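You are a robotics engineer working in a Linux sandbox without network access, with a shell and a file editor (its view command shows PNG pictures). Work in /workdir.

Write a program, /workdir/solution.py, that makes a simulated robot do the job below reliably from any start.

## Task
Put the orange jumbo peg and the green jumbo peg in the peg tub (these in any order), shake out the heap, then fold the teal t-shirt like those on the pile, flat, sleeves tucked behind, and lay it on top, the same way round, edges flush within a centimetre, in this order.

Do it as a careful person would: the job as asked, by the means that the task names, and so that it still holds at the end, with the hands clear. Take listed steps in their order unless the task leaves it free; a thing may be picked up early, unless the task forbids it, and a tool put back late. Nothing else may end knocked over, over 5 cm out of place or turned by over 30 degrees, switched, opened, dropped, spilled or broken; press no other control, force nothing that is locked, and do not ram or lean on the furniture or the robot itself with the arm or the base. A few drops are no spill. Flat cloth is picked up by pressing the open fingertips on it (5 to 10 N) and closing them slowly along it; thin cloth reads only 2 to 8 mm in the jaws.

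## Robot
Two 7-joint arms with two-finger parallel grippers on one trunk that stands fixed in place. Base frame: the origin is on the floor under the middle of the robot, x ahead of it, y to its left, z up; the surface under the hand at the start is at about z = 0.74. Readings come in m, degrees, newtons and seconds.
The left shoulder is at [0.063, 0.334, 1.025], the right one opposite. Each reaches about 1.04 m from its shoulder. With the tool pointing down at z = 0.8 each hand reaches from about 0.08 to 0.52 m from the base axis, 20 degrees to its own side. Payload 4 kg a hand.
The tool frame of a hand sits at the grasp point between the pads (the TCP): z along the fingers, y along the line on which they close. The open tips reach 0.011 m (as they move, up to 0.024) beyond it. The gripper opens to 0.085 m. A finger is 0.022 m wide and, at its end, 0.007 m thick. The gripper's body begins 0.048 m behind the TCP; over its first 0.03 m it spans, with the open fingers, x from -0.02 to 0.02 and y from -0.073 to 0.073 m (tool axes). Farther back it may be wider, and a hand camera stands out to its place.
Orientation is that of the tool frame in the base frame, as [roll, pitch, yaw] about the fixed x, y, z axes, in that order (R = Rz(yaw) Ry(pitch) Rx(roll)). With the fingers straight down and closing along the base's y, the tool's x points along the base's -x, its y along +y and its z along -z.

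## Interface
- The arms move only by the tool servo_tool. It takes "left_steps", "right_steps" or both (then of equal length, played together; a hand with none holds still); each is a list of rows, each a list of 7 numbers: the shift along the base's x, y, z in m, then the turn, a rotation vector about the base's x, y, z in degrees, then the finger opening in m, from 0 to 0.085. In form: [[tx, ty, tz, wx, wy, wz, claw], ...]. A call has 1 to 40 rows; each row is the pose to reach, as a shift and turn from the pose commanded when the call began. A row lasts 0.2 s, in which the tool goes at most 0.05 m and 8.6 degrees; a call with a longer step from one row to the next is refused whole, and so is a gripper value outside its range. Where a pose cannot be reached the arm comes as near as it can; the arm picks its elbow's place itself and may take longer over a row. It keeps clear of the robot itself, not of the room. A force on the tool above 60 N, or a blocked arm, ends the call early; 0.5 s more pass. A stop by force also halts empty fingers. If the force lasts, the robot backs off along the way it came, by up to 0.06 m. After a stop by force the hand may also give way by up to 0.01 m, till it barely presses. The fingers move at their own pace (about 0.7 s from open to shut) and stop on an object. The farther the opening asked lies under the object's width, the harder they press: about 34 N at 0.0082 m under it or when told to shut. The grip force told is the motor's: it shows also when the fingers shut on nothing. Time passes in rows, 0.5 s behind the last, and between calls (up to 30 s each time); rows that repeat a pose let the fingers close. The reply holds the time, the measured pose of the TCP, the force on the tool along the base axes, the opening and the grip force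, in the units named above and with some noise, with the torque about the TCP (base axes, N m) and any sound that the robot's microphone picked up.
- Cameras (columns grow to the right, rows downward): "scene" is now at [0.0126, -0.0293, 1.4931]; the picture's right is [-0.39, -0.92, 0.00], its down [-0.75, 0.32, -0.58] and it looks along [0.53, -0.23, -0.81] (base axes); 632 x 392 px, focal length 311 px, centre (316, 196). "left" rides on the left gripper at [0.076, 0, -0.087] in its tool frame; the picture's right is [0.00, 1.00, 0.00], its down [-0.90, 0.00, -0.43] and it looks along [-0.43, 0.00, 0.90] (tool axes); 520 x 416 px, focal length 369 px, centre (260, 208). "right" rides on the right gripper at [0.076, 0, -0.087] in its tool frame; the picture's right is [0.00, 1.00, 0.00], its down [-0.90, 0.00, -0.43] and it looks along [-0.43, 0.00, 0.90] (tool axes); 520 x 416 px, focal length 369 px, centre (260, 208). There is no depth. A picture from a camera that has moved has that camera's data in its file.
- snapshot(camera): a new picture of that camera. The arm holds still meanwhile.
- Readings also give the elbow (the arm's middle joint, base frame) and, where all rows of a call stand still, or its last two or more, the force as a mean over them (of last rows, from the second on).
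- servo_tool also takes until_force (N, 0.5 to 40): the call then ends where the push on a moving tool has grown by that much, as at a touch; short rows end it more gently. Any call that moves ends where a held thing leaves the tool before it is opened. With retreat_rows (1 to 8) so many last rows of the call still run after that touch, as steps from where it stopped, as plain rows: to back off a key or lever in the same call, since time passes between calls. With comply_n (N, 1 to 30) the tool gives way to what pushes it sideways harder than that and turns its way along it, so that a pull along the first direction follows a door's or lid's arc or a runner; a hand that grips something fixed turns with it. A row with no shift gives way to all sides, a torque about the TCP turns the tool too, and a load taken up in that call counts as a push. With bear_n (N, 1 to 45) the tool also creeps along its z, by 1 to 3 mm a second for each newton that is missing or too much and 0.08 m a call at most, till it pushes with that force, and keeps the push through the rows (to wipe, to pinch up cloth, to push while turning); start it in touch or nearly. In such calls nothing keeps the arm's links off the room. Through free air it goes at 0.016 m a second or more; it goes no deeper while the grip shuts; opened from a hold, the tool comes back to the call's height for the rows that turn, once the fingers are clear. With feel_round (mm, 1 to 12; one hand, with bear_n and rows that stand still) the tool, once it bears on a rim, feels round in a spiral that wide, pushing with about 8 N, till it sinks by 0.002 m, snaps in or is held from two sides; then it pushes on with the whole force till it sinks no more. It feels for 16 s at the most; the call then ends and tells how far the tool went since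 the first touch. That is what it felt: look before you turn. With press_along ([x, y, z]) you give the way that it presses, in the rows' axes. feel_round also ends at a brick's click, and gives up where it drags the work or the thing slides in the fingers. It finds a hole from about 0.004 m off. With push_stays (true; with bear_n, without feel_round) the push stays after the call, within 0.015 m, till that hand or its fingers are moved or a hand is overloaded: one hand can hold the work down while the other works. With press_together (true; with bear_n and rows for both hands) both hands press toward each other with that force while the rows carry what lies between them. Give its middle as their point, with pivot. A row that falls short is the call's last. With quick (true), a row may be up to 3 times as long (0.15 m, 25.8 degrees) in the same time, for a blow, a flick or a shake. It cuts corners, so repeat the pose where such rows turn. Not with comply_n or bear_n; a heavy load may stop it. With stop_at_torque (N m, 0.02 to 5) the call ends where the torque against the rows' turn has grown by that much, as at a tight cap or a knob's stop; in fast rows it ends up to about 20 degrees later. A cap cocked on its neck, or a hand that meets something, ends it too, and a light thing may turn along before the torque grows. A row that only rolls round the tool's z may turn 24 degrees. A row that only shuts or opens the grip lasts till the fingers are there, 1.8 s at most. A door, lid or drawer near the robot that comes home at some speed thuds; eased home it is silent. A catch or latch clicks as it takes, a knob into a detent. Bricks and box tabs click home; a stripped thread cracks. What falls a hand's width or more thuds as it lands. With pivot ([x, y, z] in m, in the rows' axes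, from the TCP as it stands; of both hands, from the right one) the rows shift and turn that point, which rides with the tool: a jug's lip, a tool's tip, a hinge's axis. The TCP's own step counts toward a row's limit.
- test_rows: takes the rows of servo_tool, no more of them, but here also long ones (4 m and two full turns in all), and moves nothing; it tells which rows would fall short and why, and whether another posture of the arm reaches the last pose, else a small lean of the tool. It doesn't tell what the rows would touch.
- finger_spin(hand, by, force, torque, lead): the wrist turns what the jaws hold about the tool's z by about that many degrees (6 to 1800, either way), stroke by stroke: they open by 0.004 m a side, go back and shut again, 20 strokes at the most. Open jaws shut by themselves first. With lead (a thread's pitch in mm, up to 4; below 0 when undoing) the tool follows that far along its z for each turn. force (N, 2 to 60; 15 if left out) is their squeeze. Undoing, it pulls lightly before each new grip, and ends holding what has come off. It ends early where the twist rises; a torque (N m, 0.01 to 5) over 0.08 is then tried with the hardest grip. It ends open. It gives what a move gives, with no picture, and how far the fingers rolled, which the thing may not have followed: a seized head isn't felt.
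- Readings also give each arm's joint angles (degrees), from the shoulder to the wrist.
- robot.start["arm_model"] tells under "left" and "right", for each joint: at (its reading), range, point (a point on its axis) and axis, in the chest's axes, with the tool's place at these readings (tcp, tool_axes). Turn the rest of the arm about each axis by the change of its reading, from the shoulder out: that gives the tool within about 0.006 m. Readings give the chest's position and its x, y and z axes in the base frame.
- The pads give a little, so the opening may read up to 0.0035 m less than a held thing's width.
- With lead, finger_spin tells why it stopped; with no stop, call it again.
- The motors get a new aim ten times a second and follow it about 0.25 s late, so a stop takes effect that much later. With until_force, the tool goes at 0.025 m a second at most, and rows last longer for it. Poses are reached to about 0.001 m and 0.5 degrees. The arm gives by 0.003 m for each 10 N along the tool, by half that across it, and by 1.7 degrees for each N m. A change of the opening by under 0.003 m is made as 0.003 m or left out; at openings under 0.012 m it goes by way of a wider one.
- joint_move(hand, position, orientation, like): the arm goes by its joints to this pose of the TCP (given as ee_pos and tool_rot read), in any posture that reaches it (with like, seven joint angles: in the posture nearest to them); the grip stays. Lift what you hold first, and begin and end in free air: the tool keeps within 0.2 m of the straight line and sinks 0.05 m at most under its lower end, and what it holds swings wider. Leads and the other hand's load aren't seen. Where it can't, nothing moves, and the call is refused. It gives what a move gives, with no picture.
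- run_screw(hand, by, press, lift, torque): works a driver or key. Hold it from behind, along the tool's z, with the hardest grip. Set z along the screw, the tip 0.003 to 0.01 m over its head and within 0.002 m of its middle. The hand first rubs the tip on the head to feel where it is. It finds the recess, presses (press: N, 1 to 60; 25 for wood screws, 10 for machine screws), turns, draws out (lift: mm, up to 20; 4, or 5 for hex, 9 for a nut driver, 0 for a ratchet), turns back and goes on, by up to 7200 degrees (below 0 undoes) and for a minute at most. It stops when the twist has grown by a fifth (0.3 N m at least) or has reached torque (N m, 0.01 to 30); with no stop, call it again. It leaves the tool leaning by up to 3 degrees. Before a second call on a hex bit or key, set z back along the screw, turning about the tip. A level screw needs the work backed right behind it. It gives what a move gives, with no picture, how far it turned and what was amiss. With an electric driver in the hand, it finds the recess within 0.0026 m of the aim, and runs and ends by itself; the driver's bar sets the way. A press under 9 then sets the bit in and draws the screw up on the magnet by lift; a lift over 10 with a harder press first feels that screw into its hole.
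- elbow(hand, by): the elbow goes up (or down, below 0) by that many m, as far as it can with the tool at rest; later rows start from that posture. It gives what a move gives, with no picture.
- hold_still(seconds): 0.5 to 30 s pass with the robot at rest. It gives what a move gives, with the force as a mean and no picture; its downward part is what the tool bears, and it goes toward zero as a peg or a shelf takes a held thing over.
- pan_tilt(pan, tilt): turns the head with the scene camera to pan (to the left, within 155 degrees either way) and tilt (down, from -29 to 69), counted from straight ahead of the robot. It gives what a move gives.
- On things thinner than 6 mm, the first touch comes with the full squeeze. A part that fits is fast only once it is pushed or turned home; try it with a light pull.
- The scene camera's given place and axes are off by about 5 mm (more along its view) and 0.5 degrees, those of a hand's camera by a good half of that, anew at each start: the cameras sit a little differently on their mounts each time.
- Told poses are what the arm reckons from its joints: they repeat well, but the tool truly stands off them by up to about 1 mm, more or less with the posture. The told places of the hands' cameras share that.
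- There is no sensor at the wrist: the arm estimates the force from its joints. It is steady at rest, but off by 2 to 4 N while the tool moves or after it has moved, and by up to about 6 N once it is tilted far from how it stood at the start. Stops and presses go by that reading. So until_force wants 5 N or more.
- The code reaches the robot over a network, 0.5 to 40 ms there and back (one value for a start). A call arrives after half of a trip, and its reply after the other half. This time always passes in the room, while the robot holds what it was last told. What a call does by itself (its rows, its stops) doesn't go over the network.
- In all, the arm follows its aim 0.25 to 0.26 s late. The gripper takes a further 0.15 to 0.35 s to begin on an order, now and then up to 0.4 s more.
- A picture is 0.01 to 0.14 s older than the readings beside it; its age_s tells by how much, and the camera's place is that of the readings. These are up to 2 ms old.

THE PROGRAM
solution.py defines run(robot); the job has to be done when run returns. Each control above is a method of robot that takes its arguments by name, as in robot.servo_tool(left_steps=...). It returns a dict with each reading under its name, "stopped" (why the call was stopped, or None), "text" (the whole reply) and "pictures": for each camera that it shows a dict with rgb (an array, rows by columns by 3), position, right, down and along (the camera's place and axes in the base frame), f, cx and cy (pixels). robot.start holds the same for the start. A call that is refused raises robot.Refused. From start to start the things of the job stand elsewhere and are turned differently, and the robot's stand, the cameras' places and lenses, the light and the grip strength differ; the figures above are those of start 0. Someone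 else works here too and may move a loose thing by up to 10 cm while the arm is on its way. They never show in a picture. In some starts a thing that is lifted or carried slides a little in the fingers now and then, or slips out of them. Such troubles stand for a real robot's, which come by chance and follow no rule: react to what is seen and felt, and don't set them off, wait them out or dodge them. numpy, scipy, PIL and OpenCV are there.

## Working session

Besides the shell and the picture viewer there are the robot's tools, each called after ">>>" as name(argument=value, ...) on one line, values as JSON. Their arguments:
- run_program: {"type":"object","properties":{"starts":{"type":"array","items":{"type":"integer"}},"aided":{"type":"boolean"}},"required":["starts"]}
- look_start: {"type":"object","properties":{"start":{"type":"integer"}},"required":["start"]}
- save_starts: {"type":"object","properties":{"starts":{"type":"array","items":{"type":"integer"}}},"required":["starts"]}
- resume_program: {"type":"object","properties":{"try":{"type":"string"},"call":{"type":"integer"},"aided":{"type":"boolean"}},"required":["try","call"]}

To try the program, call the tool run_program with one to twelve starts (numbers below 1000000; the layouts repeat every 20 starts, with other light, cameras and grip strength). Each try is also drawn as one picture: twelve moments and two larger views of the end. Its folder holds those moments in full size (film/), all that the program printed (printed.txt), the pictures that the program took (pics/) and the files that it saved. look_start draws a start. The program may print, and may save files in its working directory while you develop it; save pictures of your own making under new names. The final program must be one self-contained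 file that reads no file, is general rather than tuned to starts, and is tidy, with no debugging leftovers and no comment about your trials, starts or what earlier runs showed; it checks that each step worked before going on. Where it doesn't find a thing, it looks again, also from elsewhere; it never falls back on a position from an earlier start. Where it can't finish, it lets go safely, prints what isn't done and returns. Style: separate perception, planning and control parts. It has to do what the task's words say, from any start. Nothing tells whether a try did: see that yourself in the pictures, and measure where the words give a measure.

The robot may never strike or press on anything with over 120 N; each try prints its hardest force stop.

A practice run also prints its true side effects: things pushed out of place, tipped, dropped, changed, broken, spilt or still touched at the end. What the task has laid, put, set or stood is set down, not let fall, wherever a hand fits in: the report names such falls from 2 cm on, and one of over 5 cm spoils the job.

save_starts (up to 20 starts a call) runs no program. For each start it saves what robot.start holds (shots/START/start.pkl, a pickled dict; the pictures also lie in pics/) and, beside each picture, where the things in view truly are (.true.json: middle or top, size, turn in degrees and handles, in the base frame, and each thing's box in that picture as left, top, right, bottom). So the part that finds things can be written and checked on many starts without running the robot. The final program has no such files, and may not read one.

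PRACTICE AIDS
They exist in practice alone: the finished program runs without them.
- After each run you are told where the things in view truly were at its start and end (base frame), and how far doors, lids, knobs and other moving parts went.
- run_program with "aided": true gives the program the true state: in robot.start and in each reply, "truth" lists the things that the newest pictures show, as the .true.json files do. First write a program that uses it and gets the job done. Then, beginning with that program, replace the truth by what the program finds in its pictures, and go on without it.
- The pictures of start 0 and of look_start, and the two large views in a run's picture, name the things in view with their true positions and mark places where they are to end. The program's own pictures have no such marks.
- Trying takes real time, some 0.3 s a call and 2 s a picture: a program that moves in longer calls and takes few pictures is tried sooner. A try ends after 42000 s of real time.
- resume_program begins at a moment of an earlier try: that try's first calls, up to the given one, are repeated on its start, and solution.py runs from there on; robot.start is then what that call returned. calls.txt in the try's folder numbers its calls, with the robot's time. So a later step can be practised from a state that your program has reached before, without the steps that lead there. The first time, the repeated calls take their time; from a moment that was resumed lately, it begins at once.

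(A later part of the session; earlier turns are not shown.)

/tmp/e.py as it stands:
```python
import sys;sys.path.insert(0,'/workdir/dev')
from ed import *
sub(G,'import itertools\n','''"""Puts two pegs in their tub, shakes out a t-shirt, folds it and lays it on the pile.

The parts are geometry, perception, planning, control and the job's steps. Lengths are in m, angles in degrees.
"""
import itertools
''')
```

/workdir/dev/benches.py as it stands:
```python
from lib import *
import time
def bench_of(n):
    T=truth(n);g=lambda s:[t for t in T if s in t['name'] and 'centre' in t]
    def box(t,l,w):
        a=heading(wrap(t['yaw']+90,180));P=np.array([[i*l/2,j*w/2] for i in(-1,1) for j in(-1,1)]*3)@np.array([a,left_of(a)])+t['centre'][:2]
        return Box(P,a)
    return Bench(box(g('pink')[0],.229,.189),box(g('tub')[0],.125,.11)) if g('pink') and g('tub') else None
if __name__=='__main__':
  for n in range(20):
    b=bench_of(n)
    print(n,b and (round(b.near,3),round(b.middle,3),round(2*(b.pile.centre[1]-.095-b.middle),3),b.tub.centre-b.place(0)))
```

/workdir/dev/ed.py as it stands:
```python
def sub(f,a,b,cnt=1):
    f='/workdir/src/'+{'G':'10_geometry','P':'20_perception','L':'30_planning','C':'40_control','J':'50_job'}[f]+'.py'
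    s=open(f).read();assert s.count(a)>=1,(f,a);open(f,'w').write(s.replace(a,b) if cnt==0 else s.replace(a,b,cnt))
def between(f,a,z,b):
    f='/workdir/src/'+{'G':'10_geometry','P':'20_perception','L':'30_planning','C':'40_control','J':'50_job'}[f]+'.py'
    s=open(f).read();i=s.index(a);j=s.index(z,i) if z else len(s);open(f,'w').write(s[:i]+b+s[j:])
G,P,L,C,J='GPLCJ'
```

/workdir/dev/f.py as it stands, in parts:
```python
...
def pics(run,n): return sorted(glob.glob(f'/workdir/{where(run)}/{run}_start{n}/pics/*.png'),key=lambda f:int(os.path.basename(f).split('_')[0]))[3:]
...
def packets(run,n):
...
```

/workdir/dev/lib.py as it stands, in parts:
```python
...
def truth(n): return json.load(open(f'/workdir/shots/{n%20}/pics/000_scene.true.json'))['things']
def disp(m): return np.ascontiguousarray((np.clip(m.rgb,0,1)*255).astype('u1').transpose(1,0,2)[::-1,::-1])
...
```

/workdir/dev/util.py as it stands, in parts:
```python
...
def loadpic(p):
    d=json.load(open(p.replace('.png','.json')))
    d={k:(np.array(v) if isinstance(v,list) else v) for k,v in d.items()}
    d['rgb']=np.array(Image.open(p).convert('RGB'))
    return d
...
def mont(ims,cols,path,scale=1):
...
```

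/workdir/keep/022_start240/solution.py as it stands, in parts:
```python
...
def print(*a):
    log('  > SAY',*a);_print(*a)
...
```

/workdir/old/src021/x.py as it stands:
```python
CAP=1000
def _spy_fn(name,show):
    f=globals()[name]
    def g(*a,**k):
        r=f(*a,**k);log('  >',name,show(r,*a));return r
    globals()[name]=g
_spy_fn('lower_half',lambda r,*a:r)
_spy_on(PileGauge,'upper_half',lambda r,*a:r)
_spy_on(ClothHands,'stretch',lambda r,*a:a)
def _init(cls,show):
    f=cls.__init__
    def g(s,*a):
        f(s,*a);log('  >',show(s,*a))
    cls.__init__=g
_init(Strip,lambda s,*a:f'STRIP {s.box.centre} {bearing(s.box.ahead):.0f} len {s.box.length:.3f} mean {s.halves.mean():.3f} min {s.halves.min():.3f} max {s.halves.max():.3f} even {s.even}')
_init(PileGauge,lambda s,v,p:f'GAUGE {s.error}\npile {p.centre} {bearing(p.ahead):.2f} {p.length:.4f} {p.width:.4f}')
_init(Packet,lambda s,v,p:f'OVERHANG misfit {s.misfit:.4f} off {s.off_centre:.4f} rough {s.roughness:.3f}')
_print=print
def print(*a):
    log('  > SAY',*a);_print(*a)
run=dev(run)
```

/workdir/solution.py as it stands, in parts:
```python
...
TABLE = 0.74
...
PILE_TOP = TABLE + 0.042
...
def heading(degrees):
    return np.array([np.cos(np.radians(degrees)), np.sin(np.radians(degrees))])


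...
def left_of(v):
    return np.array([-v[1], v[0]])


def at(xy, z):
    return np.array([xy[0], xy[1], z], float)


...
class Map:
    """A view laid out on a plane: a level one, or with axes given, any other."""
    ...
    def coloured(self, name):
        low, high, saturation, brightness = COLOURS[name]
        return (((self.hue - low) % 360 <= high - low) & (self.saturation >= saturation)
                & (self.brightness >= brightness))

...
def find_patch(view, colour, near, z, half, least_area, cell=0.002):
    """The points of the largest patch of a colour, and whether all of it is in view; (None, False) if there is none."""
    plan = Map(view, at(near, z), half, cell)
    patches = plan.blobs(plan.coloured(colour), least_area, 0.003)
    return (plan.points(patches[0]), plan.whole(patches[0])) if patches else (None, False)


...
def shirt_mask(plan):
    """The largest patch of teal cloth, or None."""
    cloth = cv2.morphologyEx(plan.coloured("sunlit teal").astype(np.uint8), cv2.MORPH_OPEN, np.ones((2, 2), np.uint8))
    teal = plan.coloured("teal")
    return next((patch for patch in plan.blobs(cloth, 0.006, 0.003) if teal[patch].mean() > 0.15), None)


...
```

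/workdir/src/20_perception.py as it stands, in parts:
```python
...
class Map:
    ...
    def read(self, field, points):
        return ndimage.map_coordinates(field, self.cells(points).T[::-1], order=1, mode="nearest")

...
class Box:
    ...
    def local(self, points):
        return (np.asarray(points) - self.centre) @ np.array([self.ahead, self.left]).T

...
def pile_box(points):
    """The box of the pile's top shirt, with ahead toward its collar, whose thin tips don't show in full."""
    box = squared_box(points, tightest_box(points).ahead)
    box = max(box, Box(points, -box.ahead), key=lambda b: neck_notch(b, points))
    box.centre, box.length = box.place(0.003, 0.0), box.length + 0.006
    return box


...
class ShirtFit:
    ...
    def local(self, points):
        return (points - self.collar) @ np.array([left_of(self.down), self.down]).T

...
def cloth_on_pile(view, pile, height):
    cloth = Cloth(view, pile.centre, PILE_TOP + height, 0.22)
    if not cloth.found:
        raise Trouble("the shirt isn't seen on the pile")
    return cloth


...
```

```bash
cd /workdir; ls runs | tr '\n' ' '; echo; ls keep | tr '\n' ' '; echo; grep -l -i "corners" runs/*/log.txt runs/*/printed.txt keep/*/log.txt 2>/dev/null | head -20; ls dev; cat dev/mk.sh; nproc; for d in runs/027_*; do echo $d $(tail -1 $d/calls.txt) $(stat -c %y $d/film.png | cut -c12-19); done
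```

```text
002_start8 003_start18 003_start4 003_start8 003_start9 004_start18 004_start4 004_start8 004_start9 005_start14 005_start18 005_start19 005_start4 005_start8 005_start9 006_start19 007_start19 008_start19 009_start19 010_start19 011_start19 012_start19 013_start19 014_start0 014_start1 014_start10 014_start11 014_start13 014_start14 014_start15 014_start17 014_start3 014_start5 014_start6 014_start7 015_start20 015_start22 015_start24 015_start26 015_start28 015_start31 015_start33 015_start34 016_start40 016_start43 016_start44 016_start45 016_start46 016_start50 016_start53 016_start54 016_start55 016_start57 017_start60 017_start61 017_start62 017_start64 017_start66 017_start71 017_start73 017_start74 017_start75 017_start79 018_start80 018_start81 018_start82 018_start83 018_start85 018_start87 018_start88 018_start89 018_start92 018_start93 018_start94 018_start97 019_start100 019_start101 019_start102 019_start104 019_start106 019_start108 019_start110 019_start111 019_start113 019_start115 019_start116 019_start119 020_start201 020_start202 020_start203 020_start205 020_start207 020_start208 020_start209 020_start212 020_start213 020_start214 020_start217 020_start218 021_start220 021_start221 021_start223 021_start224 021_start226 021_start229 021_start230 021_start231 021_start233 021_start234 021_start237 021_start239 022_start240 022_start241 022_start242 022_start243 022_start244 022_start245 022_start246 022_start247 022_start248 022_start249 022_start250 022_start251 023_start252 023_start253 023_start254 023_start255 023_start256 023_start257 023_start258 023_start259 023_start261 023_start262 023_start265 023_start266 024_start500 024_start501 024_start502 024_start503 024_start504 024_start505 024_start506 024_start507 024_start508 024_start509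 024_start510 024_start511 025_start209 025_start288 025_start289 025_start309 025_start502 025_start506 025_start508 025_start509 026_start329 026_start506 026_start508 026_start509 027_start512 027_start513 027_start514 027_start515 027_start516 027_start517 027_start518 027_start519 027_start520 027_start521 027_start522 027_start523 
022_start240 022_start241 022_start242 022_start243 022_start244 022_start245 022_start246 022_start247 022_start248 022_start249 022_start250 022_start251 023_start252 023_start253 023_start254 023_start255 023_start256 023_start257 023_start258 023_start259 023_start261 023_start262 023_start265 023_start266 024_start500 024_start501 024_start502 024_start503 024_start504 024_start505 024_start506 024_start507 024_start508 024_start509 024_start510 024_start511 025_start209 025_start288 025_start289 025_start309 025_start502 025_start506 025_start508 025_start509 
runs/004_start18/log.txt
runs/004_start4/log.txt
runs/004_start8/log.txt
runs/004_start9/log.txt
runs/005_start14/log.txt
runs/005_start18/log.txt
runs/005_start19/log.txt
runs/005_start4/log.txt
runs/005_start8/log.txt
runs/005_start9/log.txt
runs/019_start100/log.txt
runs/019_start101/log.txt
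runs/019_start102/log.txt
runs/019_start104/log.txt
runs/019_start106/log.txt
runs/019_start108/log.txt
runs/019_start110/log.txt
runs/019_start111/log.txt
runs/019_start113/log.txt
runs/019_start115/log.txt
base0.py
benches.py
c1.py
c2.py
common.py
dry.py
e.py
e1.py
ed.py
ex.py
f.py
fits.py
g.py
g2.py
g3.py
h.py
hang.py
hooks.py
k.py
k10.py
k2.py
k3.py
k4.py
k5.py
k6.py
k7.py
k8.py
k9.py
kin0.py
last.py
lib.py
lint.py
m.py
mk.sh
mock.py
p2.py
packs.py
pile.py
s2.py
s3.py
s4.py
s5.py
s6.py
seq.py
show.py
strips.py
t.py
t2.py
t3.py
t4.py
tv.py
u.py
u2.py
util.py
w.py
x.py
#!/bin/bash
# mk.sh : build solution.py = src + dev hooks + helpers + experiment
cd /workdir; cat src/*.py dev/hooks.py dev/common.py dev/x.py > solution.py; python3 -m py_compile solution.py
2
runs/027_start512 377 990.4 s joint_move 00:00:00
runs/027_start513 208 539.9 s joint_move 00:00:00
runs/027_start514 795 2122.2 s joint_move 00:00:00
runs/027_start515 491 1348.6 s joint_move 00:00:00
runs/027_start516 197 496.6 s joint_move 00:00:00
runs/027_start517 200 516.2 s joint_move 00:00:00
runs/027_start518 946 2613.2 s joint_move 00:00:00
runs/027_start519 187 508.8 s joint_move 00:00:00
runs/027_start520 207 560.7 s joint_move 00:00:00
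runs/027_start521 290 811.9 s joint_move 00:00:00
runs/027_start522 199 525.0 s joint_move 00:00:00
runs/027_start523 449 1246.8 s joint_move 00:00:00
```

```bash
cd /workdir/dev; cat > i.py <<'EOF'
from f import *
run='027';ims=[]
for n in ('514','520','521','523'):
    f,b,k=packets(run,n)[-1];fs=pics(run,n)
    for j in range(k-1,0,-1):
        if 'left' in fs[j] and 'scene' in fs[j+1] and abs(V(fs[j]).position[2]-TABLE-.42)<.01:
            p,w=find_patch(V(fs[j]),'pink',b.centre,PILE_TOP,.2,.015,.001)
            if p is not None and w: break
    T=[x for x in truth(int(n)) if 'pink' in x['name']][0];c=np.array(T['centre'][:2]);a=heading(T['yaw']+90);l=left_of(a)
    print(n,T,b.centre,b.length,b.width)
    for ff,z,col in((fs[j],.776,'pink'),(f,.805,'teal')):
        m=Map(V(ff),at(b.centre,z),.14,.00075);im=disp(m)
        M=(m.coloured('pink') if col=='pink' else shirt_mask(m)).T[::-1,::-1].astype('u1')
        cv2.drawContours(im,cv2.findContours(np.ascontiguousarray(M),cv2.RETR_EXTERNAL,1)[0],-1,(0,0,255),1)
        cv2.polylines(im,[px(m,[c+i*.1145*a+jj*.0945*l for i,jj in((1,1),(1,-1),(-1,-1),(-1,1))])],True,(255,255,255));cv2.putText(im,n,(4,18),0,.6,(255,255,0),2);ims.append(im)
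mont(ims[::2]+ims[1::2],4,'/workdir/view/truebox_027.png',1)
EOF
timeout 560 python3 i.py; grep -n "^class Laying" -A75 ../solution.py
```

```text
514 {'name': 'folded pink t-shirt', 'centre': [0.547, 0.131, 0.771], 'size': [0.189, 0.229, 0.021], 'yaw': -89.0, 'tilt': 0, 'foot_top_z': [0.761, 0.782], 'box': [160, 231, 232, 307]} [0.547 0.128] 0.2312180784042837 0.1874144388957202
520 {'name': 'folded pink t-shirt', 'centre': [0.398, 0.175, 0.771], 'size': [0.189, 0.229, 0.021], 'yaw': -88.0, 'tilt': 0, 'foot_top_z': [0.761, 0.782], 'box': [130, 235, 220, 336]} [0.398 0.174] 0.2288800799009697 0.18419744720714348
521 {'name': 'folded pink t-shirt', 'centre': [0.397, 0.182, 0.771], 'size': [0.189, 0.229, 0.021], 'yaw': -89.0, 'tilt': 0, 'foot_top_z': [0.761, 0.782], 'box': [160, 225, 234, 308]} [0.395 0.177] 0.22806597338514706 0.18451531273143562
523 {'name': 'folded pink t-shirt', 'centre': [0.403, 0.15, 0.771], 'size': [0.189, 0.229, 0.021], 'yaw': -96.0, 'tilt': 0, 'foot_top_z': [0.761, 0.782], 'box': [145, 227, 226, 322]} [0.403 0.151] 0.22871172877835455 0.18433106270095378
943:class Laying:
944-    """The way of both hands that lifts the strip by its shoulders and folds it in half as they lay it on the pile.
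945-
946-    Paths over the pile are (along it from its middle, height above its top, best swing of the fingers, and the
947-    other swings allowed where those are few). At the end of the lower half the right hand's camera has to see the hem.
948-    """
949-
950-    STANCES = [{"left": (-left, 0), "right": (right, twist)} for left, right, twist in
951-               ((20, 25, 0), (30, 30, 0), (45, 36, 0), (25, 45, -20), (25, 50, -35))]
952-    LIFT = [(0.025, 0.08), (0.125, 0.28), (0.165, 0.47)]
953-    PATHS = {"hang": [(0.063, 0.445, 0)],
954-             "lower half": [(0.058, 0.381, 0), (-0.017, 0.347, 0), (-0.118, 0.295, 0), (-0.127, 0.238, 10, (0, 20))],
955-             "upper half": [(-0.082, 0.204, -10), (-0.022, 0.152, -20), (0.028, 0.084, -30), (0.046, 0.028, -30)],
956-             "wipe": [(0.109, 0.025, -30), (0.114, 0.13, -10)]}
957-    LEEWAY = {"lower half": np.array([0.04, 0.04]), "upper half": np.array([0.03, 0.006])}
958-    HEM_PLACE = 0.075
959-
960-    def __init__(self, planner, grips, pile):
961-        self.pile, self.wider = pile, 0.0
962-        self.pair = Pair({hand: at(grips[hand], TABLE) for hand in HANDS}, dict.fromkeys(HANDS, 0.0))
963-        track = iter(planner.best_track(map(self.stops, self.STANCES)))
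964-        self.pinch, self.lift = next(track), [next(track) for _ in self.LIFT]
965-        self.parts = {name: [next(track) for _ in path] for name, path in self.PATHS.items()}
966-
967-    def stops(self, stances):
968-        def both(centre, z, facing, best=0, swings=range(-40, 41, 10)):
969-            half = self.pair.span / 2 * heading(facing)
970-            return {hand: Swing(at(centre + SIDE[hand] * half, z), facing, stances[hand], best, swings) for hand in HANDS}
971-
972-        centre, facing = self.pair.centre, self.pair.bearing
973-        return ([both(centre, TABLE + 0.005, facing, swings=())]
974-                + [both(centre + by * heading(facing - 90), TABLE + up, facing) for by, up in self.LIFT]
975-                + [both(self.pile.place(along, 0.0), PILE_TOP + up, bearing(self.pile.left), *swings)
976-                   for path in self.PATHS.values() for along, up, *swings in path])
977-
978-    def part(self, name, shift, up=0.0):
979-        """A part of the way, shifted along and across the pile, with the hands as wide as the stretched cloth."""
980-        return [{hand: pose.but(shift=at(shift[0] * self.pile.ahead
981-                                         + (shift[1] + SIDE[hand] * self.wider / 2) * self.pile.left, up))
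982-                 for hand, pose in poses.items()} for poses in self.parts[name]]
983-
984-
985-# ---------------------------------------------------------------- control
986-
987-class Arms:
988-    """The arms, moved by absolute poses, with the head and the cameras."""
989-
990-    def __init__(self, robot, kinematics):
991-        self.robot, self.kinematics = robot, kinematics
992-        self.reply, self.head = robot.start, robot.start["head pan, tilt"]
993-        self.pose = {}
994-        for hand in HANDS:
995-            gap = 0.0 if self.reply[hand + "_grasp_force"] > 3 else min(OPEN, self.gap(hand))
996-            self.pose[hand] = self.measured(hand, gap)
997-
998-    def measured(self, hand, gap):
999-        rot = Rotation.from_euler("xyz", self.reply[hand + "_tool_rot"], degrees=True)
1000-        return Pose(self.reply[hand + "_ee_pos"], rot, gap)
1001-
1002-    def gap(self, hand):
1003-        return self.reply[hand + "_finger_gap"]
1004-
1005-    def force(self, hand):
1006-        return np.array(self.reply[hand + "_contact_force"])
1007-
1008-    def body(self, hand):
1009-        return self.kinematics[hand].body(np.radians(self.reply[hand + "_joint angles"]))
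1010-
1011-    def play(self, rows, **options):
1012-        """Run lists of poses, one per hand. Returns why the robot stopped early, or None."""
1013-        count = max(len(r) for r in rows.values())
1014-        rows = {hand: r + [r[-1]] * (count - len(r)) for hand, r in rows.items()}
1015-        for first in range(0, count, 40):
1016-            steps = {}
1017-            for hand, poses in rows.items():
1018-                now = self.pose[hand]
```

View /workdir/view/truebox_027.png

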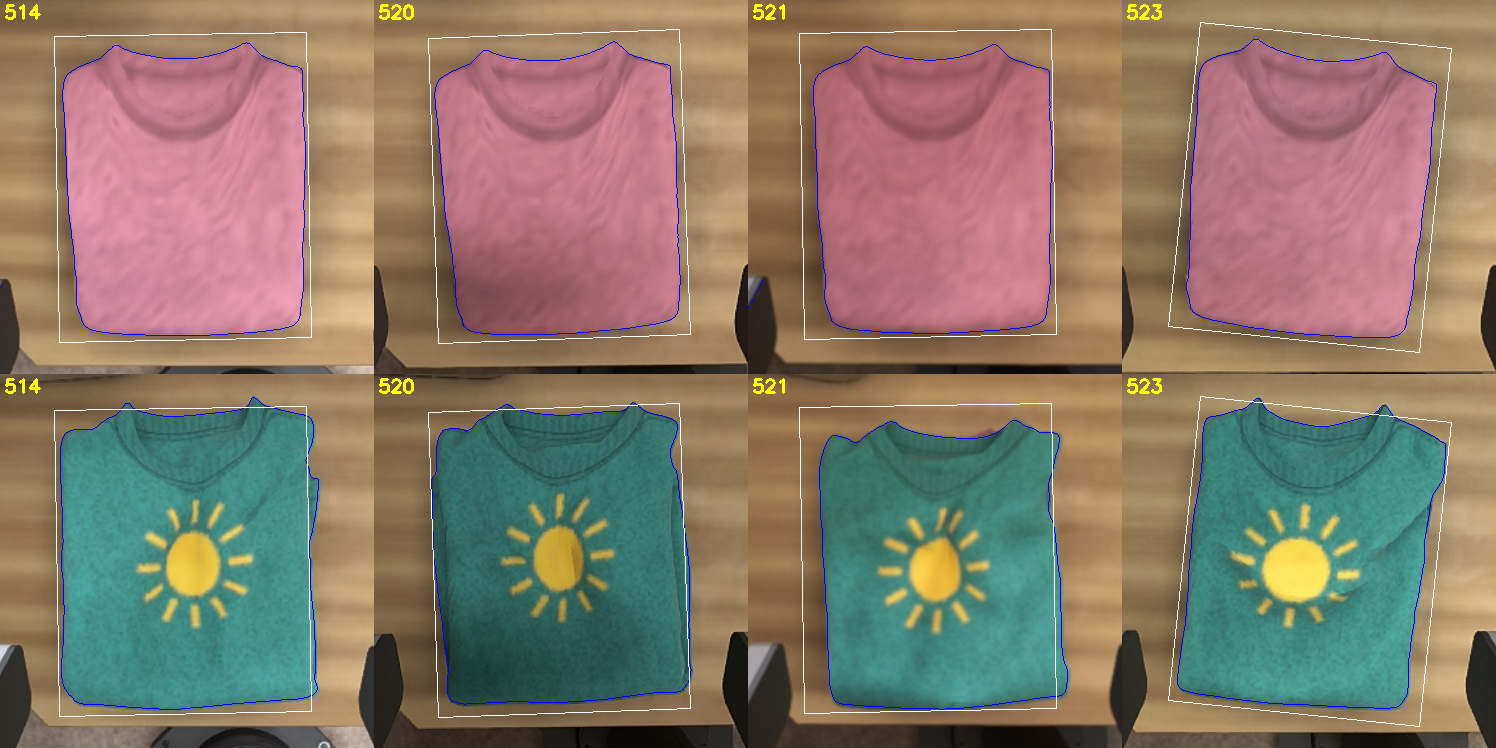

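```bash
cd /workdir; cat dev/hooks.py; cat dev/x.py; echo; grep -l "corners" runs/02*/log.txt keep/*/log.txt | wc -l; grep -h -i "corners" keep/022_start240/log.txt runs/021_start220/log.txt runs/020_start201/log.txt | cut -c1-600 | tail -8; head -40 dev/packs.py; ls runs/020_start201 runs/021_start220; ls runs/020_start201/pics | wc -l
```

```text
# ================= DEV ONLY =================
import time as _time, traceback as _tb
np.set_printoptions(precision=3,suppress=True,linewidth=200)
def log(*a):
    with open('log.txt','a') as f: f.write(' '.join(str(x) for x in a)+'\n')
CAP=720;NOW=[0]
class Spy:
    def __init__(s,r): s.r=r;s.start=r.start;s.Refused=r.Refused;s.n=0;s.t=_time.time();s.truth=r.start.get('truth')
    def shirt(s):
        for t in s.truth or []:
            if 'teal' in t['name']: return t
    def __getattr__(s,name):
        f=getattr(s.r,name)
        def g(**k):
            try: rep=f(**k)
            except s.Refused as e:
                log('REFUSED',name,str(e)[:300]);raise
            s.n+=1
            NOW[0]=rep.get('time',NOW[0])
            if rep.get('truth'): s.truth=rep['truth']
            if name=='snapshot':
                t=s.shirt()
                log(f'#{s.n} snap',k['camera'],*(['own',np.array(t['own_corners']).ravel(),'neck',t['neck'],'open',t['lies_open'],'top',t['top_z'],'corners',np.array(t['corners']).ravel()] if t and rep.get('truth') else []))
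            elif 'time' in rep:
                hs=[h for h in HANDS if h+'_steps' in k or k.get('hand')==h]
                o={a:b for a,b in k.items() if not a.endswith('_steps') and a not in('position','orientation','like','hand')}
                n=len(k.get('left_steps') or k.get('right_steps') or [])
                log(f'#{s.n}',name[:5],n,o or '',f"t={rep['time']} real={_time.time()-s.t:.0f}",('STOP '+rep['stopped'][:110]) if rep['stopped'] else '',*[l[:160] for l in rep['text'].split('\n') if 'reach' in l or 'sound' in l or 'heard' in l])
                for h in hs: log('     ',h[0],np.array(rep[h+'_ee_pos']),'F',rep[h+'_contact_force'],'gap',rep[h+'_finger_gap'],rep[h+'_grasp_force'],'q',np.array(rep[h+'_joint angles']).round().astype(int))
            return rep
        return g
def _spy_on(cls,name,show):
    f=getattr(cls,name)
    def g(*a,**k):
        t=_time.time();r=f(*a,**k);log('  >',name,show(r,*a[1:]),f'({_time.time()-t:.1f}s)' if _time.time()-t>1 and cls is Planner else '');return r
    setattr(cls,name,g)
_spy_on(Planner,'track',lambda r,*a:(round(r[1],2),r[0] and {h[0]:[int(round(np.degrees(np.arccos(min(1,-t[h].ahead[2]))))) for t in r[0]] for h in r[0][0]}))
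_spy_on(Job,'trailing_tip',lambda r,*a:r)
_shake=ClothHands.shake
def _shake2(s,*a,**k):
    _shake(s,*a,**k)
ClothHands.shake=_shake2
_spy_on(Job,'lay_by_tips',lambda r,*a:'done')
_spy_on(Job,'lay_by_hem',lambda r,*a:'done')
_spy_on(Job,'lay_by_shoulders',lambda r,*a:'done')
_spy_on(Job,'shake_out',lambda r,*a:'done')
_fi=ShirtFit.__init__
def _fi2(s,c):
    _fi(s,c);log(f'  > FIT area {c.area:.3f} front {c.front_up} cover {s.cover:.2f} spill {s.spill:.3f} hem {s.hem:.2f} top {s.top:.2f} up {s.turn_up:.3f} down {bearing(s.down):.0f} collar',s.collar)
    if NOW[0]>CAP and not(s.flat and abs(bearing(s.down))<20 and not c.front_up): raise TimeoutError('cap')
ShirtFit.__init__=_fi2
_hf=hangs_front_on
def hangs_front_on(*a):
    r=_hf(*a);log('  > front_on',r);return r
def dev(fn):
    def run(robot):
        try: fn(Spy(robot))
        except Exception: log(_tb.format_exc());print('EXC',_tb.format_exc().strip().split('\n')[-1][-100:])
    return run
Job.fold_shirt=lambda s:None
run=dev(run)

92
#193 snap right own [0.488 0.219 0.792 0.493 0.165 0.801 0.294 0.083 0.9   0.316 0.256 0.888] neck [0.268, 0.177, 1.012] open 0.28 top 1.029 corners [0.272 0.257 1.004 0.293 0.083 0.887 0.493 0.109 0.791 0.489 0.281 0.782]
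#194 snap scene own [0.488 0.219 0.792 0.493 0.165 0.801 0.294 0.084 0.9   0.316 0.256 0.888] neck [0.268, 0.177, 1.012] open 0.28 top 1.029 corners [0.272 0.257 1.004 0.293 0.083 0.887 0.493 0.109 0.791 0.489 0.281 0.782]
#196 snap left own [0.489 0.219 0.792 0.49  0.169 0.798 0.429 0.11  0.796 0.383 0.239 0.797] neck [0.453, 0.182, 0.825] open 0.25 top 0.831 corners [0.306 0.268 0.794 0.306 0.095 0.788 0.492 0.11  0.792 0.489 0.28  0.783]
#197 snap right own [0.489 0.219 0.792 0.49  0.169 0.798 0.429 0.11  0.796 0.383 0.239 0.797] neck [0.453, 0.182, 0.825] open 0.25 top 0.831 corners [0.306 0.268 0.794 0.306 0.095 0.788 0.492 0.11  0.792 0.489 0.28  0.783]
#198 snap scene own [0.489 0.219 0.792 0.49  0.169 0.798 0.429 0.11  0.796 0.383 0.239 0.797] neck [0.453, 0.182, 0.825] open 0.25 top 0.831 corners [0.306 0.268 0.794 0.306 0.095 0.788 0.492 0.11  0.792 0.489 0.28  0.783]
#200 snap scene own [0.489 0.218 0.793 0.49  0.169 0.799 0.427 0.111 0.798 0.382 0.239 0.797] neck [0.44, 0.182, 0.829] open 0.25 top 0.836 corners [0.306 0.268 0.794 0.304 0.096 0.796 0.492 0.109 0.792 0.489 0.281 0.785]
#207 snap left own [0.491 0.218 0.791 0.491 0.17  0.798 0.428 0.11  0.796 0.383 0.239 0.798] neck [0.488, 0.181, 0.804] open 0.25 top 0.831 corners [0.306 0.268 0.794 0.303 0.096 0.796 0.493 0.109 0.791 0.488 0.282 0.78 ]
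#208 snap scene own [0.491 0.218 0.791 0.491 0.17  0.798 0.428 0.11  0.796 0.383 0.239 0.798] neck [0.488, 0.181, 0.804] open 0.25 top 0.831 corners [0.306 0.268 0.794 0.303 0.096 0.796 0.493 0.109 0.791 0.488 0.282 0.78 ]
import sys
from pile import *
ims=[];run=sys.argv[1]
for n in sys.argv[2].split(','):
    b,f0=pile_of(run,n)
    for f in marks(run,n,'PACKET'):
        v=V(f);c=Cloth(v,v.position[:2],TABLE+.012,.25);ims.append(pileview(f,squared_box(c.points,heading(0)),n+' packet '+os.path.basename(f)[:3],z=TABLE+.012,half=.15))
    for f in marks(run,n,'OVERHANG')[:int(sys.argv[3])]: ims.append(pileview(f,b,n+':'+os.path.basename(f)[:3],half=.15))
mont(ims,int(sys.argv[4]),'/workdir/view/a.png',1)
runs/020_start201:
calls.txt
film.png
log.txt
printed.txt
solution.py

runs/021_start220:
calls.txt
film.png
log.txt
printed.txt
solution.py
0ls: cannot access 'runs/020_start201/pics': No such file or directory
```

```bash
cd /workdir; grep -n -i "packet\|misfit\|pink\|pile" keep/022_start240/log.txt keep/023_start252/log.txt keep/025_start288/log.txt runs/026_start329/log.txt | cut -c1-260 | head -20; tail -8 keep/023_start252/log.txt | cut -c1-300; grep -c corners keep/*/log.txt runs/026*/log.txt | tr '\n' ' '; echo; grep -l corners dev/*.py; cat dev/e.py
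```

```text
keep/022_start240/log.txt:395:pile [0.398 0.173] 3.82 0.2305 0.1859
keep/022_start240/log.txt:488:  > OVERHANG misfit 0.0048 off 0.0065 rough 0.054
keep/022_start240/log.txt:491:  > SAY Done: the pegs are in the tub and the t-shirt lies folded on the pile.
keep/023_start252/log.txt:393:pile [0.455 0.121] 1.35 0.2314 0.1855
keep/023_start252/log.txt:462:  > OVERHANG misfit 0.0068 off 0.0082 rough 0.051
keep/023_start252/log.txt:500:  > OVERHANG misfit 0.0068 off 0.0062 rough 0.056
keep/023_start252/log.txt:511:    if self.lay_on_pile(fit).neat(min(1.0, attempt / 3)):
  File "solution.py", line 1524, in fold_shirt
    if self.lay_on_pile(fit).neat(min(1.0, attempt / 3)):
       ~~~~~~~~~~~~~~~~^^^^^
  File "solution.py", line 1647, in _lp2
    raise TimeoutError('first cycle')
TimeoutError: first cycle

  > SAY EXC TimeoutError: first cycle
keep/022_start240/log.txt:36 keep/022_start241/log.txt:36 keep/022_start242/log.txt:42 keep/022_start243/log.txt:39 keep/022_start244/log.txt:47 keep/022_start245/log.txt:38 keep/022_start246/log.txt:43 keep/022_start247/log.txt:41 keep/022_start248/log.txt:40 keep/022_start249/log.txt:37 keep/022_start250/log.txt:41 keep/022_start251/log.txt:39 keep/023_start252/log.txt:35 keep/023_start253/log.txt:39 keep/023_start254/log.txt:37 keep/023_start255/log.txt:34 keep/023_start256/log.txt:33 keep/023_start257/log.txt:39 keep/023_start258/log.txt:32 keep/023_start259/log.txt:35 keep/023_start261/log.txt:34 keep/023_start262/log.txt:37 keep/023_start265/log.txt:34 keep/023_start266/log.txt:32 keep/025_start209/log.txt:10 keep/025_start288/log.txt:10 keep/025_start289/log.txt:10 keep/025_start309/log.txt:10 keep/025_start502/log.txt:10 keep/025_start506/log.txt:10 keep/025_start508/log.txt:10 keep/025_start509/log.txt:10 runs/026_start329/log.txt:11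 runs/026_start506/log.txt:11 runs/026_start508/log.txt:11 runs/026_start509/log.txt:12 
dev/hooks.py
dev/k7.py
dev/last.py
from benches import *
from ex import *
import pickle
start=pickle.load(open('/workdir/shots/19/start.pkl','rb'))
K={h:Kinematics(start,h) for h in HANDS};P=Planner(K)
_t=Planner.track;costs=[]
def tr(s,*a):
    r=_t(s,*a);costs.append(round(r[1],1));return r
Planner.track=tr
for n in range(20):
    b=bench_of(n)
    if b is None: print(n,None);continue
    P.bench=b
    for dx,dy,ang in((0,0,0),(-.02,.04,8),(.02,-.04,-8)):
        c=b.place(max(0,.33-b.near)+dx,-.02+dy)+.022*heading(ang);costs.clear()
        try:
            t=time.time();L=Laying(P,{h:c+SIDE[h]*.068*heading(90+ang) for h in HANDS},b.pile);r=L.parts['lower half'][-1]['right']
            print(n if dx==0 else '',costs,'sw',round(np.degrees(np.arctan2(r.ahead[:2]@b.pile.ahead,-r.ahead[2]))),'camx',round(r.rot.apply([1,0,0])[0],1),end=' | ')
        except Trouble: print(n,'FAIL',costs,end=' | ')
    print(round(time.time()-t,1))
```

```bash
cd /workdir/dev; cat > j.py <<'EOF'
"""j.py: camera measure of the packet's outermost edges against the logged true corners (aided runs)"""
from f import *
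rows=[]
for d in sorted(glob.glob('/workdir/keep/02[23]_*')):
    n=int(d.split('start')[1]);L=open(d+'/log.txt').read().split('\n')
    fs=sorted(glob.glob(d+'/pics/*.png'),key=lambda f:int(os.path.basename(f).split('_')[0]));fs=[f for f in fs if '/000_' not in f]
    k=-1;C=None;pf=None
    for l in L:
        if ' snap ' in l:
            k+=1
            if 'corners' in l: C=np.array(l.split('corners')[1].strip(' []').split(),float).reshape(4,3)
        if l.startswith('pile '):
            pf=[f for f in fs[:k+1] if 'left' in f][-1]
        if 'OVERHANG' in l and 'left' in fs[k]:
            v=V(pf);p,w=find_patch(v,'pink',v.position[:2],PILE_TOP-.021,.3,.015);b=pile_box(p)
            P=b.local(cloth_on_pile(V(fs[k]),b,.008).points);h=np.array([b.length,b.width])/2;o=np.percentile(P,[.1,99.85],0)
            m=1e3*np.array([-o[0,0]-h[0],o[1,0]-h[0],-o[0,1]-h[1],o[1,1]-h[1]])
            T=[x for x in truth(n) if 'pink' in x['name']]
            if not T: continue
            T=T[0];a=heading(T['yaw']+90);Q=(C[:,:2]-T['centre'][:2])@np.c_[a,left_of(a)]
            t=1e3*np.array([-Q[:,0].min()-.1145,Q[:,0].max()-.1145,-Q[:,1].min()-.0945,Q[:,1].max()-.0945])
            print(n,'camera',m.round().astype(int),'true corners',t.round().astype(int),(Q*1e3).round().astype(int).tolist());rows.append(np.r_[m,t])
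R=np.array(rows);D=R[:,:4]-R[:,4:];print(len(R),'mean',D.mean(0),'sd',D.std(0))
EOF
timeout 560 python3 j.py
```

```text
240 camera [-2 -3  2  0] true corners [  1  -8   6 -11] [[-116, 73], [-102, -101], [106, -78], [102, 83]]
242 camera [ -2 -12  -7  -6] true corners [ -6 -16  -9 -11] [[-102, 84], [-108, -85], [98, -83], [91, 77]]
243 camera [-9 11 -1 -2] true corners [ -9  17   3 -16] [[-95, -97], [132, -69], [118, 78], [-106, 78]]
244 camera [ 3  4 -3 -4] true corners [-1 -7 -6 -7] [[-113, 81], [-113, -83], [107, -89], [101, 87]]
245 camera [-16  12  -4  -1] true corners [-19   2  -5  -4] [[-83, 75], [-95, -90], [117, -85], [105, 91]]
246 camera [ -1  -5  -5 -11] true corners [ -6 -13  -7 -21] [[-109, 68], [-106, -87], [102, -84], [93, 73]]
247 camera [  1 -13  -6  -6] true corners [ -4 -14  -9 -16] [[-111, 79], [-106, -85], [101, -72], [100, 63]]
248 camera [-3 -4 10  1] true corners [-5 -6  7 -2] [[-109, -81], [86, -102], [108, 74], [-94, 93]]
249 camera [-4  4 -2 -4] true corners [-6 -6 -1 -8] [[-109, 70], [-100, -93], [109, -84], [99, 86]]
250 camera [-6  4 -4 -6] true corners [ -8  -4  -4 -13] [[-107, 78], [-100, -86], [108, -91], [111, 82]]
251 camera [-2 -8 10 11] true corners [ -4 -17  -6   3] [[-110, 97], [-103, -86], [92, -88], [97, 92]]
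252 camera [ 0 -7  3  3] true corners [ -2 -16   1  -9] [[-108, 81], [-112, -80], [92, -96], [99, 85]]
252 camera [ 0 -7  3  3] true corners [ -1 -14   2 -11] [[-107, 80], [-113, -80], [93, -97], [100, 83]]
253 camera [-2  5  6  4] true corners [-10   1 -14   2] [[-104, 84], [-104, -80], [116, -68], [99, 97]]
253 camera [-2  5  4  5] true corners [-10   1 -14   3] [[-104, 84], [-104, -80], [116, -69], [99, 98]]
254 camera [-2  7 10  1] true corners [-2  1 -2  0] [[-107, 74], [-113, -86], [115, -92], [104, 94]]
254 camera [-2  5 10  2] true corners [-2  1 -2  1] [[-108, 74], [-113, -86], [115, -92], [102, 95]]
255 camera [-2  3 -7  5] true corners [-3 -2 -8 -3] [[-103, 88], [-111, -87], [113, -83], [92, 91]]
255 camera [-1  2 -7  5] true corners [-3 -2 -9 -2] [[-103, 88], [-111, -86], [113, -84], [93, 92]]
256 camera [-2  5 27 23] true corners [ -5 -14   9  18] [[-109, 100], [-86, -104], [88, -104], [101, 112]]
256 camera [-2  5 27 22] true corners [ -5 -15   9  19] [[-109, 100], [-86, -104], [88, -104], [100, 113]]
257 camera [-1  8  4  0] true corners [-7 -4  3 -4] [[-104, 91], [-107, -84], [99, -98], [110, 82]]
257 camera [-1  7  4  1] true corners [-7 -3  3 -4] [[-104, 91], [-107, -84], [99, -98], [111, 81]]
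258 camera [-6  9  2 -4] true corners [-9 -7  4 -5] [[-106, 78], [-94, -98], [108, -85], [98, 89]]
258 camera [-4  8  2 -2] true corners [-9 -5  4 -4] [[-106, 77], [-94, -98], [110, -85], [99, 90]]
259 camera [-2  5  6  2] true corners [-5 -3  1  0] [[-110, 67], [-101, -96], [111, -76], [90, 95]]
259 camera [-2  5  6  3] true corners [-6 -3  1  1] [[-109, 67], [-101, -96], [111, -76], [91, 96]]
261 camera [-3  0  1 -3] true corners [ -5 -10   6  -9] [[-110, 74], [-99, -100], [104, -92], [98, 85]]
261 camera [-3  0  1 -2] true corners [ -6 -10   6  -8] [[-109, 74], [-99, -100], [104, -92], [99, 86]]
262 camera [-3 -8 10  2] true corners [ -7 -18   6  -6] [[-93, 88], [-108, -80], [96, -100], [97, 72]]
262 camera [-2 -7 10  2] true corners [ -7 -17   7  -5] [[-94, 89], [-108, -80], [96, -101], [98, 73]]
265 camera [-6  4  9  5] true corners [-9 -5  6  2] [[-105, 96], [-94, -101], [103, -90], [110, 75]]
265 camera [-6  6  7  5] true corners [-9 -5  5  2] [[-105, 96], [-94, -100], [103, -90], [110, 76]]
33 mean [3.095 8.052 4.16  5.608] sd [2.227 4.894 7.088 3.748]
```

```bash
cd /workdir/dev; cat > l.py <<'EOF'
from f import *
fs=[f for f in pics('027','518') if 520<int(os.path.basename(f).split('_')[0])<800]
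print(len(fs),[os.path.basename(f)[:-4] for f in fs])
ims=[]
for f in fs:
    im=cv2.resize(loadpic(f)['rgb'],(250,180),interpolation=cv2.INTER_AREA);cv2.putText(im,os.path.basename(f)[:5],(2,14),0,.5,(255,255,0),2);ims.append(im)
mont(ims,7,'/workdir/view/seq518.png',1)
EOF
python3 l.py; sed -n '/^class Job/,/    def spread/p' ../solution.py | tail -135
```

```text
34 ['521_right', '538_right', '541_right', '551_scene', '560_right', '562_right', '571_scene', '580_right', '582_right', '596_right', '605_scene', '607_right', '616_right', '626_left', '642_right', '644_right', '662_right', '672_scene', '681_right', '689_scene', '698_right', '714_right', '723_scene', '732_right', '734_right', '748_right', '763_left', '766_scene', '768_right', '778_right', '782_right', '784_scene', '787_scene', '790_scene']
        grasp = Pose(at(middle + 0.007 * way, TABLE) - tip_reach(0.037) * rot.apply(UP), rot, 0.037)
        arms.go({hand: grasp.but(shift=0.06 * UP)})
        arms.go({hand: grasp.but(shift=-0.002 * UP)}, step=0.003, until_force=6)
        if arms.pose[hand].tip[2] > TABLE + 0.019:
            raise Trouble("a finger met something")
        arms.shift(hand, 0.003 * UP)
        arms.set_gap([hand], 0.0)
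        arms.shift(hand, (TUB_RIM + 0.025 - arms.pose[hand].tip[2]) * UP)
        return rot.inv().apply(at(-0.007 * way, 0.0))

    def set_peg_down(self, offset, spot):
        arms, hand = self.arms, "right"
        for _ in range(3):
            if not arms.holds(hand, PEG_THICKNESS):
                break
            over, low = (pose.but(shift=-pose.rot.apply(offset)) for pose in
                         self.plan(hand, [Here(arms.pose[hand])] + tub_stops(self.bench.tub, spot))[1:])
            arms.go({hand: over}, step=0.03)
            if arms.holds(hand, PEG_THICKNESS) and tub_stayed(arms.view(hand), self.bench.tub):
                arms.go({hand: low}, step=0.003, until_force=5)
                if arms.pose[hand].tip[2] < TUB_RIM - 0.012:
                    arms.set_gap([hand], 0.03)
                    arms.shift(hand, 0.09 * UP)
                    return
            self.bench.tub, _ = self.look.tub(self.bench.tub)
        raise Trouble("it doesn't go into the tub" if arms.holds(hand, PEG_THICKNESS) else "it isn't in the fingers")

    def shake_out(self, cloth):
        """Pass the shirt from tip to farthest tip, shaking it each time, and lay it out between two far tips."""
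        point, floor = heap_grip(cloth, self.bench)
        hand, outward, thickness = ("left" if point[1] > self.bench.middle else "right"), cloth.outward(point), 0.02
        self.arms.park(OTHER[hand])
        for least_length in (None, 0.47, 0.42, 0.38, 0.0):
            holder = OTHER[hand]
            if least_length is not None:
                point, outward, length = self.trailing_tip(hand)
                floor, thickness = TABLE, 0.01
            jaws = self.planner.easiest_jaws(hand, point, bearing(outward) + 90, 0.003, self.arms.body(holder))
            track = self.plan(hand, [Stop(at(point, floor + 0.005), jaws, True), Stop(at(point, floor + 0.12), jaws)])
            self.hands.hover({hand: track[0]})
            self.hands.pinch({hand: track[0]}, floor, thickness)
            if least_length is not None:
                if length > least_length and self.hands.holds(holder):
                    break
                self.arms.park(holder)
            track = self.plan(hand, [Here(self.arms.pose[hand])] + trail_stops(self.bench, hand, point, jaws))
            self.hands.carry([{hand: pose} for pose in track[1:3]])
            self.hands.shake([hand])
            self.hands.carry([{hand: pose} for pose in track[3:]])
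            hand = holder
        self.raise_pair(0.42, 0.53)
        self.lay_pair(self.bench.place(0.43, 0.06), 10.0, 100.0, 0.28)

    def trailing_tip(self, hand):
        """A pinch point at the tip that trails from the other hand, the way out there, and the cloth's length."""
        held = self.arms.pose[OTHER[hand]].tip
        near = self.bench.place(0.21) + SIDE[hand] * 0.1 * heading(70)
        cloth = Cloth(self.look.from_above(hand, near - [0.04, 0.0], 0.42), near, half=0.3)
        if not cloth.found:
            raise Trouble("the shirt's trailing end isn't in view")
        tip = cloth.extreme(cloth.points[np.linalg.norm(cloth.points - held[:2], axis=1).argmax()] - held[:2])
        outward = cloth.outward(tip)
        if not self.bench.free(tip, 0.01):
            raise Trouble("the shirt's trailing end isn't on the bare table")
        return tip - 0.016 * outward, outward, float(np.linalg.norm(at(tip, TABLE) - held))

    def here(self):
        return {hand: Here(self.arms.pose[hand]) for hand in HANDS}

    def raise_pair(self, height, widest):
        """Lift the shirt in both hands before the robot, draw it taut and shake it."""
        stops = self.hands.pair().carry(self.bench.place(0.17), 90.0, 0.05, height, 3)
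        self.hands.carry(self.planner.best_track([[self.here()] + stops])[1:])
        self.hands.stretch(widest)
        self.hands.shake(HANDS)

    def lay_pair(self, end, way, facing, drop):
        """Lay the hanging shirt out; nearer to the robot and with a shorter draw where the arms need that."""
        track = self.planner.best_track(
            ([self.here()] + lay_stops(self.hands.pair(), end - [nearer, 0.0], way, facing, drop - shorter)
             for nearer, shorter in ((0.0, 0.0), (0.03, 0.0), (0.03, 0.04), (0.05, 0.0), (0.05, 0.06), (0.08, 0.0))), good=3.0)
        self.hands.carry(track[1:-2], step=0.035)
        self.hands.release(track[-2:])
        self.arms.park("left", "right")

    def pinch_pair(self, choices, care, height):
        """Pinch with both hands. Each choice gives every hand a point and the bearing that its jaws should best have."""
        def stops(choice):
            first = {hand: Stop(at(point, TABLE + 0.005), self.planner.easiest_jaws(hand, point, jaws, care), True)
                     for hand, (point, jaws) in choice.items()}
            pair = Pair({hand: first[hand].tip for hand in HANDS}, {hand: first[hand].jaws for hand in HANDS})
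            return [first] + pair.carry(self.bench.place(0.17), 90.0, 0.05, height, 3)

        poses = self.planner.best_track(map(stops, choices))[0]
        self.arms.park(*HANDS)
        self.hands.hover(poses)
        self.hands.pinch(poses)

    def lay_by_tips(self, cloth):
        """Take the shirt by the tip that hung lowest and the far tip that is farthest from it, and lay it out again."""
        lowest = cloth.extreme(heading(190))
        farthest = max((cloth.extreme(heading(way)) for way in (65, -45)), key=lambda tip: np.linalg.norm(tip - lowest))
        grips = [(free_grip(cloth, self.bench, tip - 0.016 * cloth.outward(tip)), bearing(cloth.outward(tip)) + 90)
                 for tip in sorted([lowest, farthest], key=lambda tip: -tip[1])]
        self.pinch_pair([dict(zip(HANDS, grips)), dict(zip(HANDS, grips[::-1]))], 0.003, 0.45)
        self.raise_pair(0.45, 0.5)
        self.lay_pair(self.bench.place(0.43, 0.06), 10.0, 100.0, 0.32)

    def folding_place(self, along):
        """A place on the middle line of the shirt as it is to lie for folding: as straight ahead as there is room."""
        aside = min(max(-self.bench.middle, -0.02), self.bench.width / 2 - 0.228)
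        return self.bench.place(max(0.0, 0.33 - self.bench.near), aside) + along * heading(5)

    def lay_by_hem(self, cloth, fit):
        """Take the shirt by its hem and lay it on its front: collar near, or else a quarter turn short of that."""
        sides, back_on = hem_sides(fit, cloth.front_up)
        self.pinch_pair([{hand: (free_grip(cloth, self.bench, fit.place(side * 0.14, SHIRT_LENGTH - 0.013)),
                                 bearing(fit.down) + 90) for hand, side in sides.items()}], 0.006, 0.52)
        self.raise_pair(0.52, self.hands.pair().span + 0.012)
        pair = self.hands.pair()
        self.arms.turn_head(bearing(pair.centre), 50)
        if (hangs_front_on(self.arms.view("scene"), at(pair.centre, TABLE + 0.3), heading(pair.bearing))
                or (cloth.front_up and not back_on)):
            self.lay_pair(self.bench.place(0.2, self.bench.width / 2 - 0.05), 90.0, 0.0, self.bench.width - 0.16)
        else:
            self.lay_pair(self.folding_place(0.42), 5.0, 95.0, 0.39)

    def lay_by_shoulders(self, cloth, fit):
        """Take the shirt by its shoulders, so that a turned-up hem falls out, and lay it down as it was."""
        self.pinch_pair([{hand: (free_grip(cloth, self.bench, fit.neck + SIDE[hand] * 0.125 * left_of(fit.down)
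                                           + 0.06 * fit.down), bearing(fit.down) + 90) for hand in HANDS}], 0.006, 0.48)
        self.raise_pair(0.48, self.hands.pair().span + 0.008)
        self.lay_pair(self.folding_place(0.065), 185.0, 95.0, 0.34)

    def spread(self):
```

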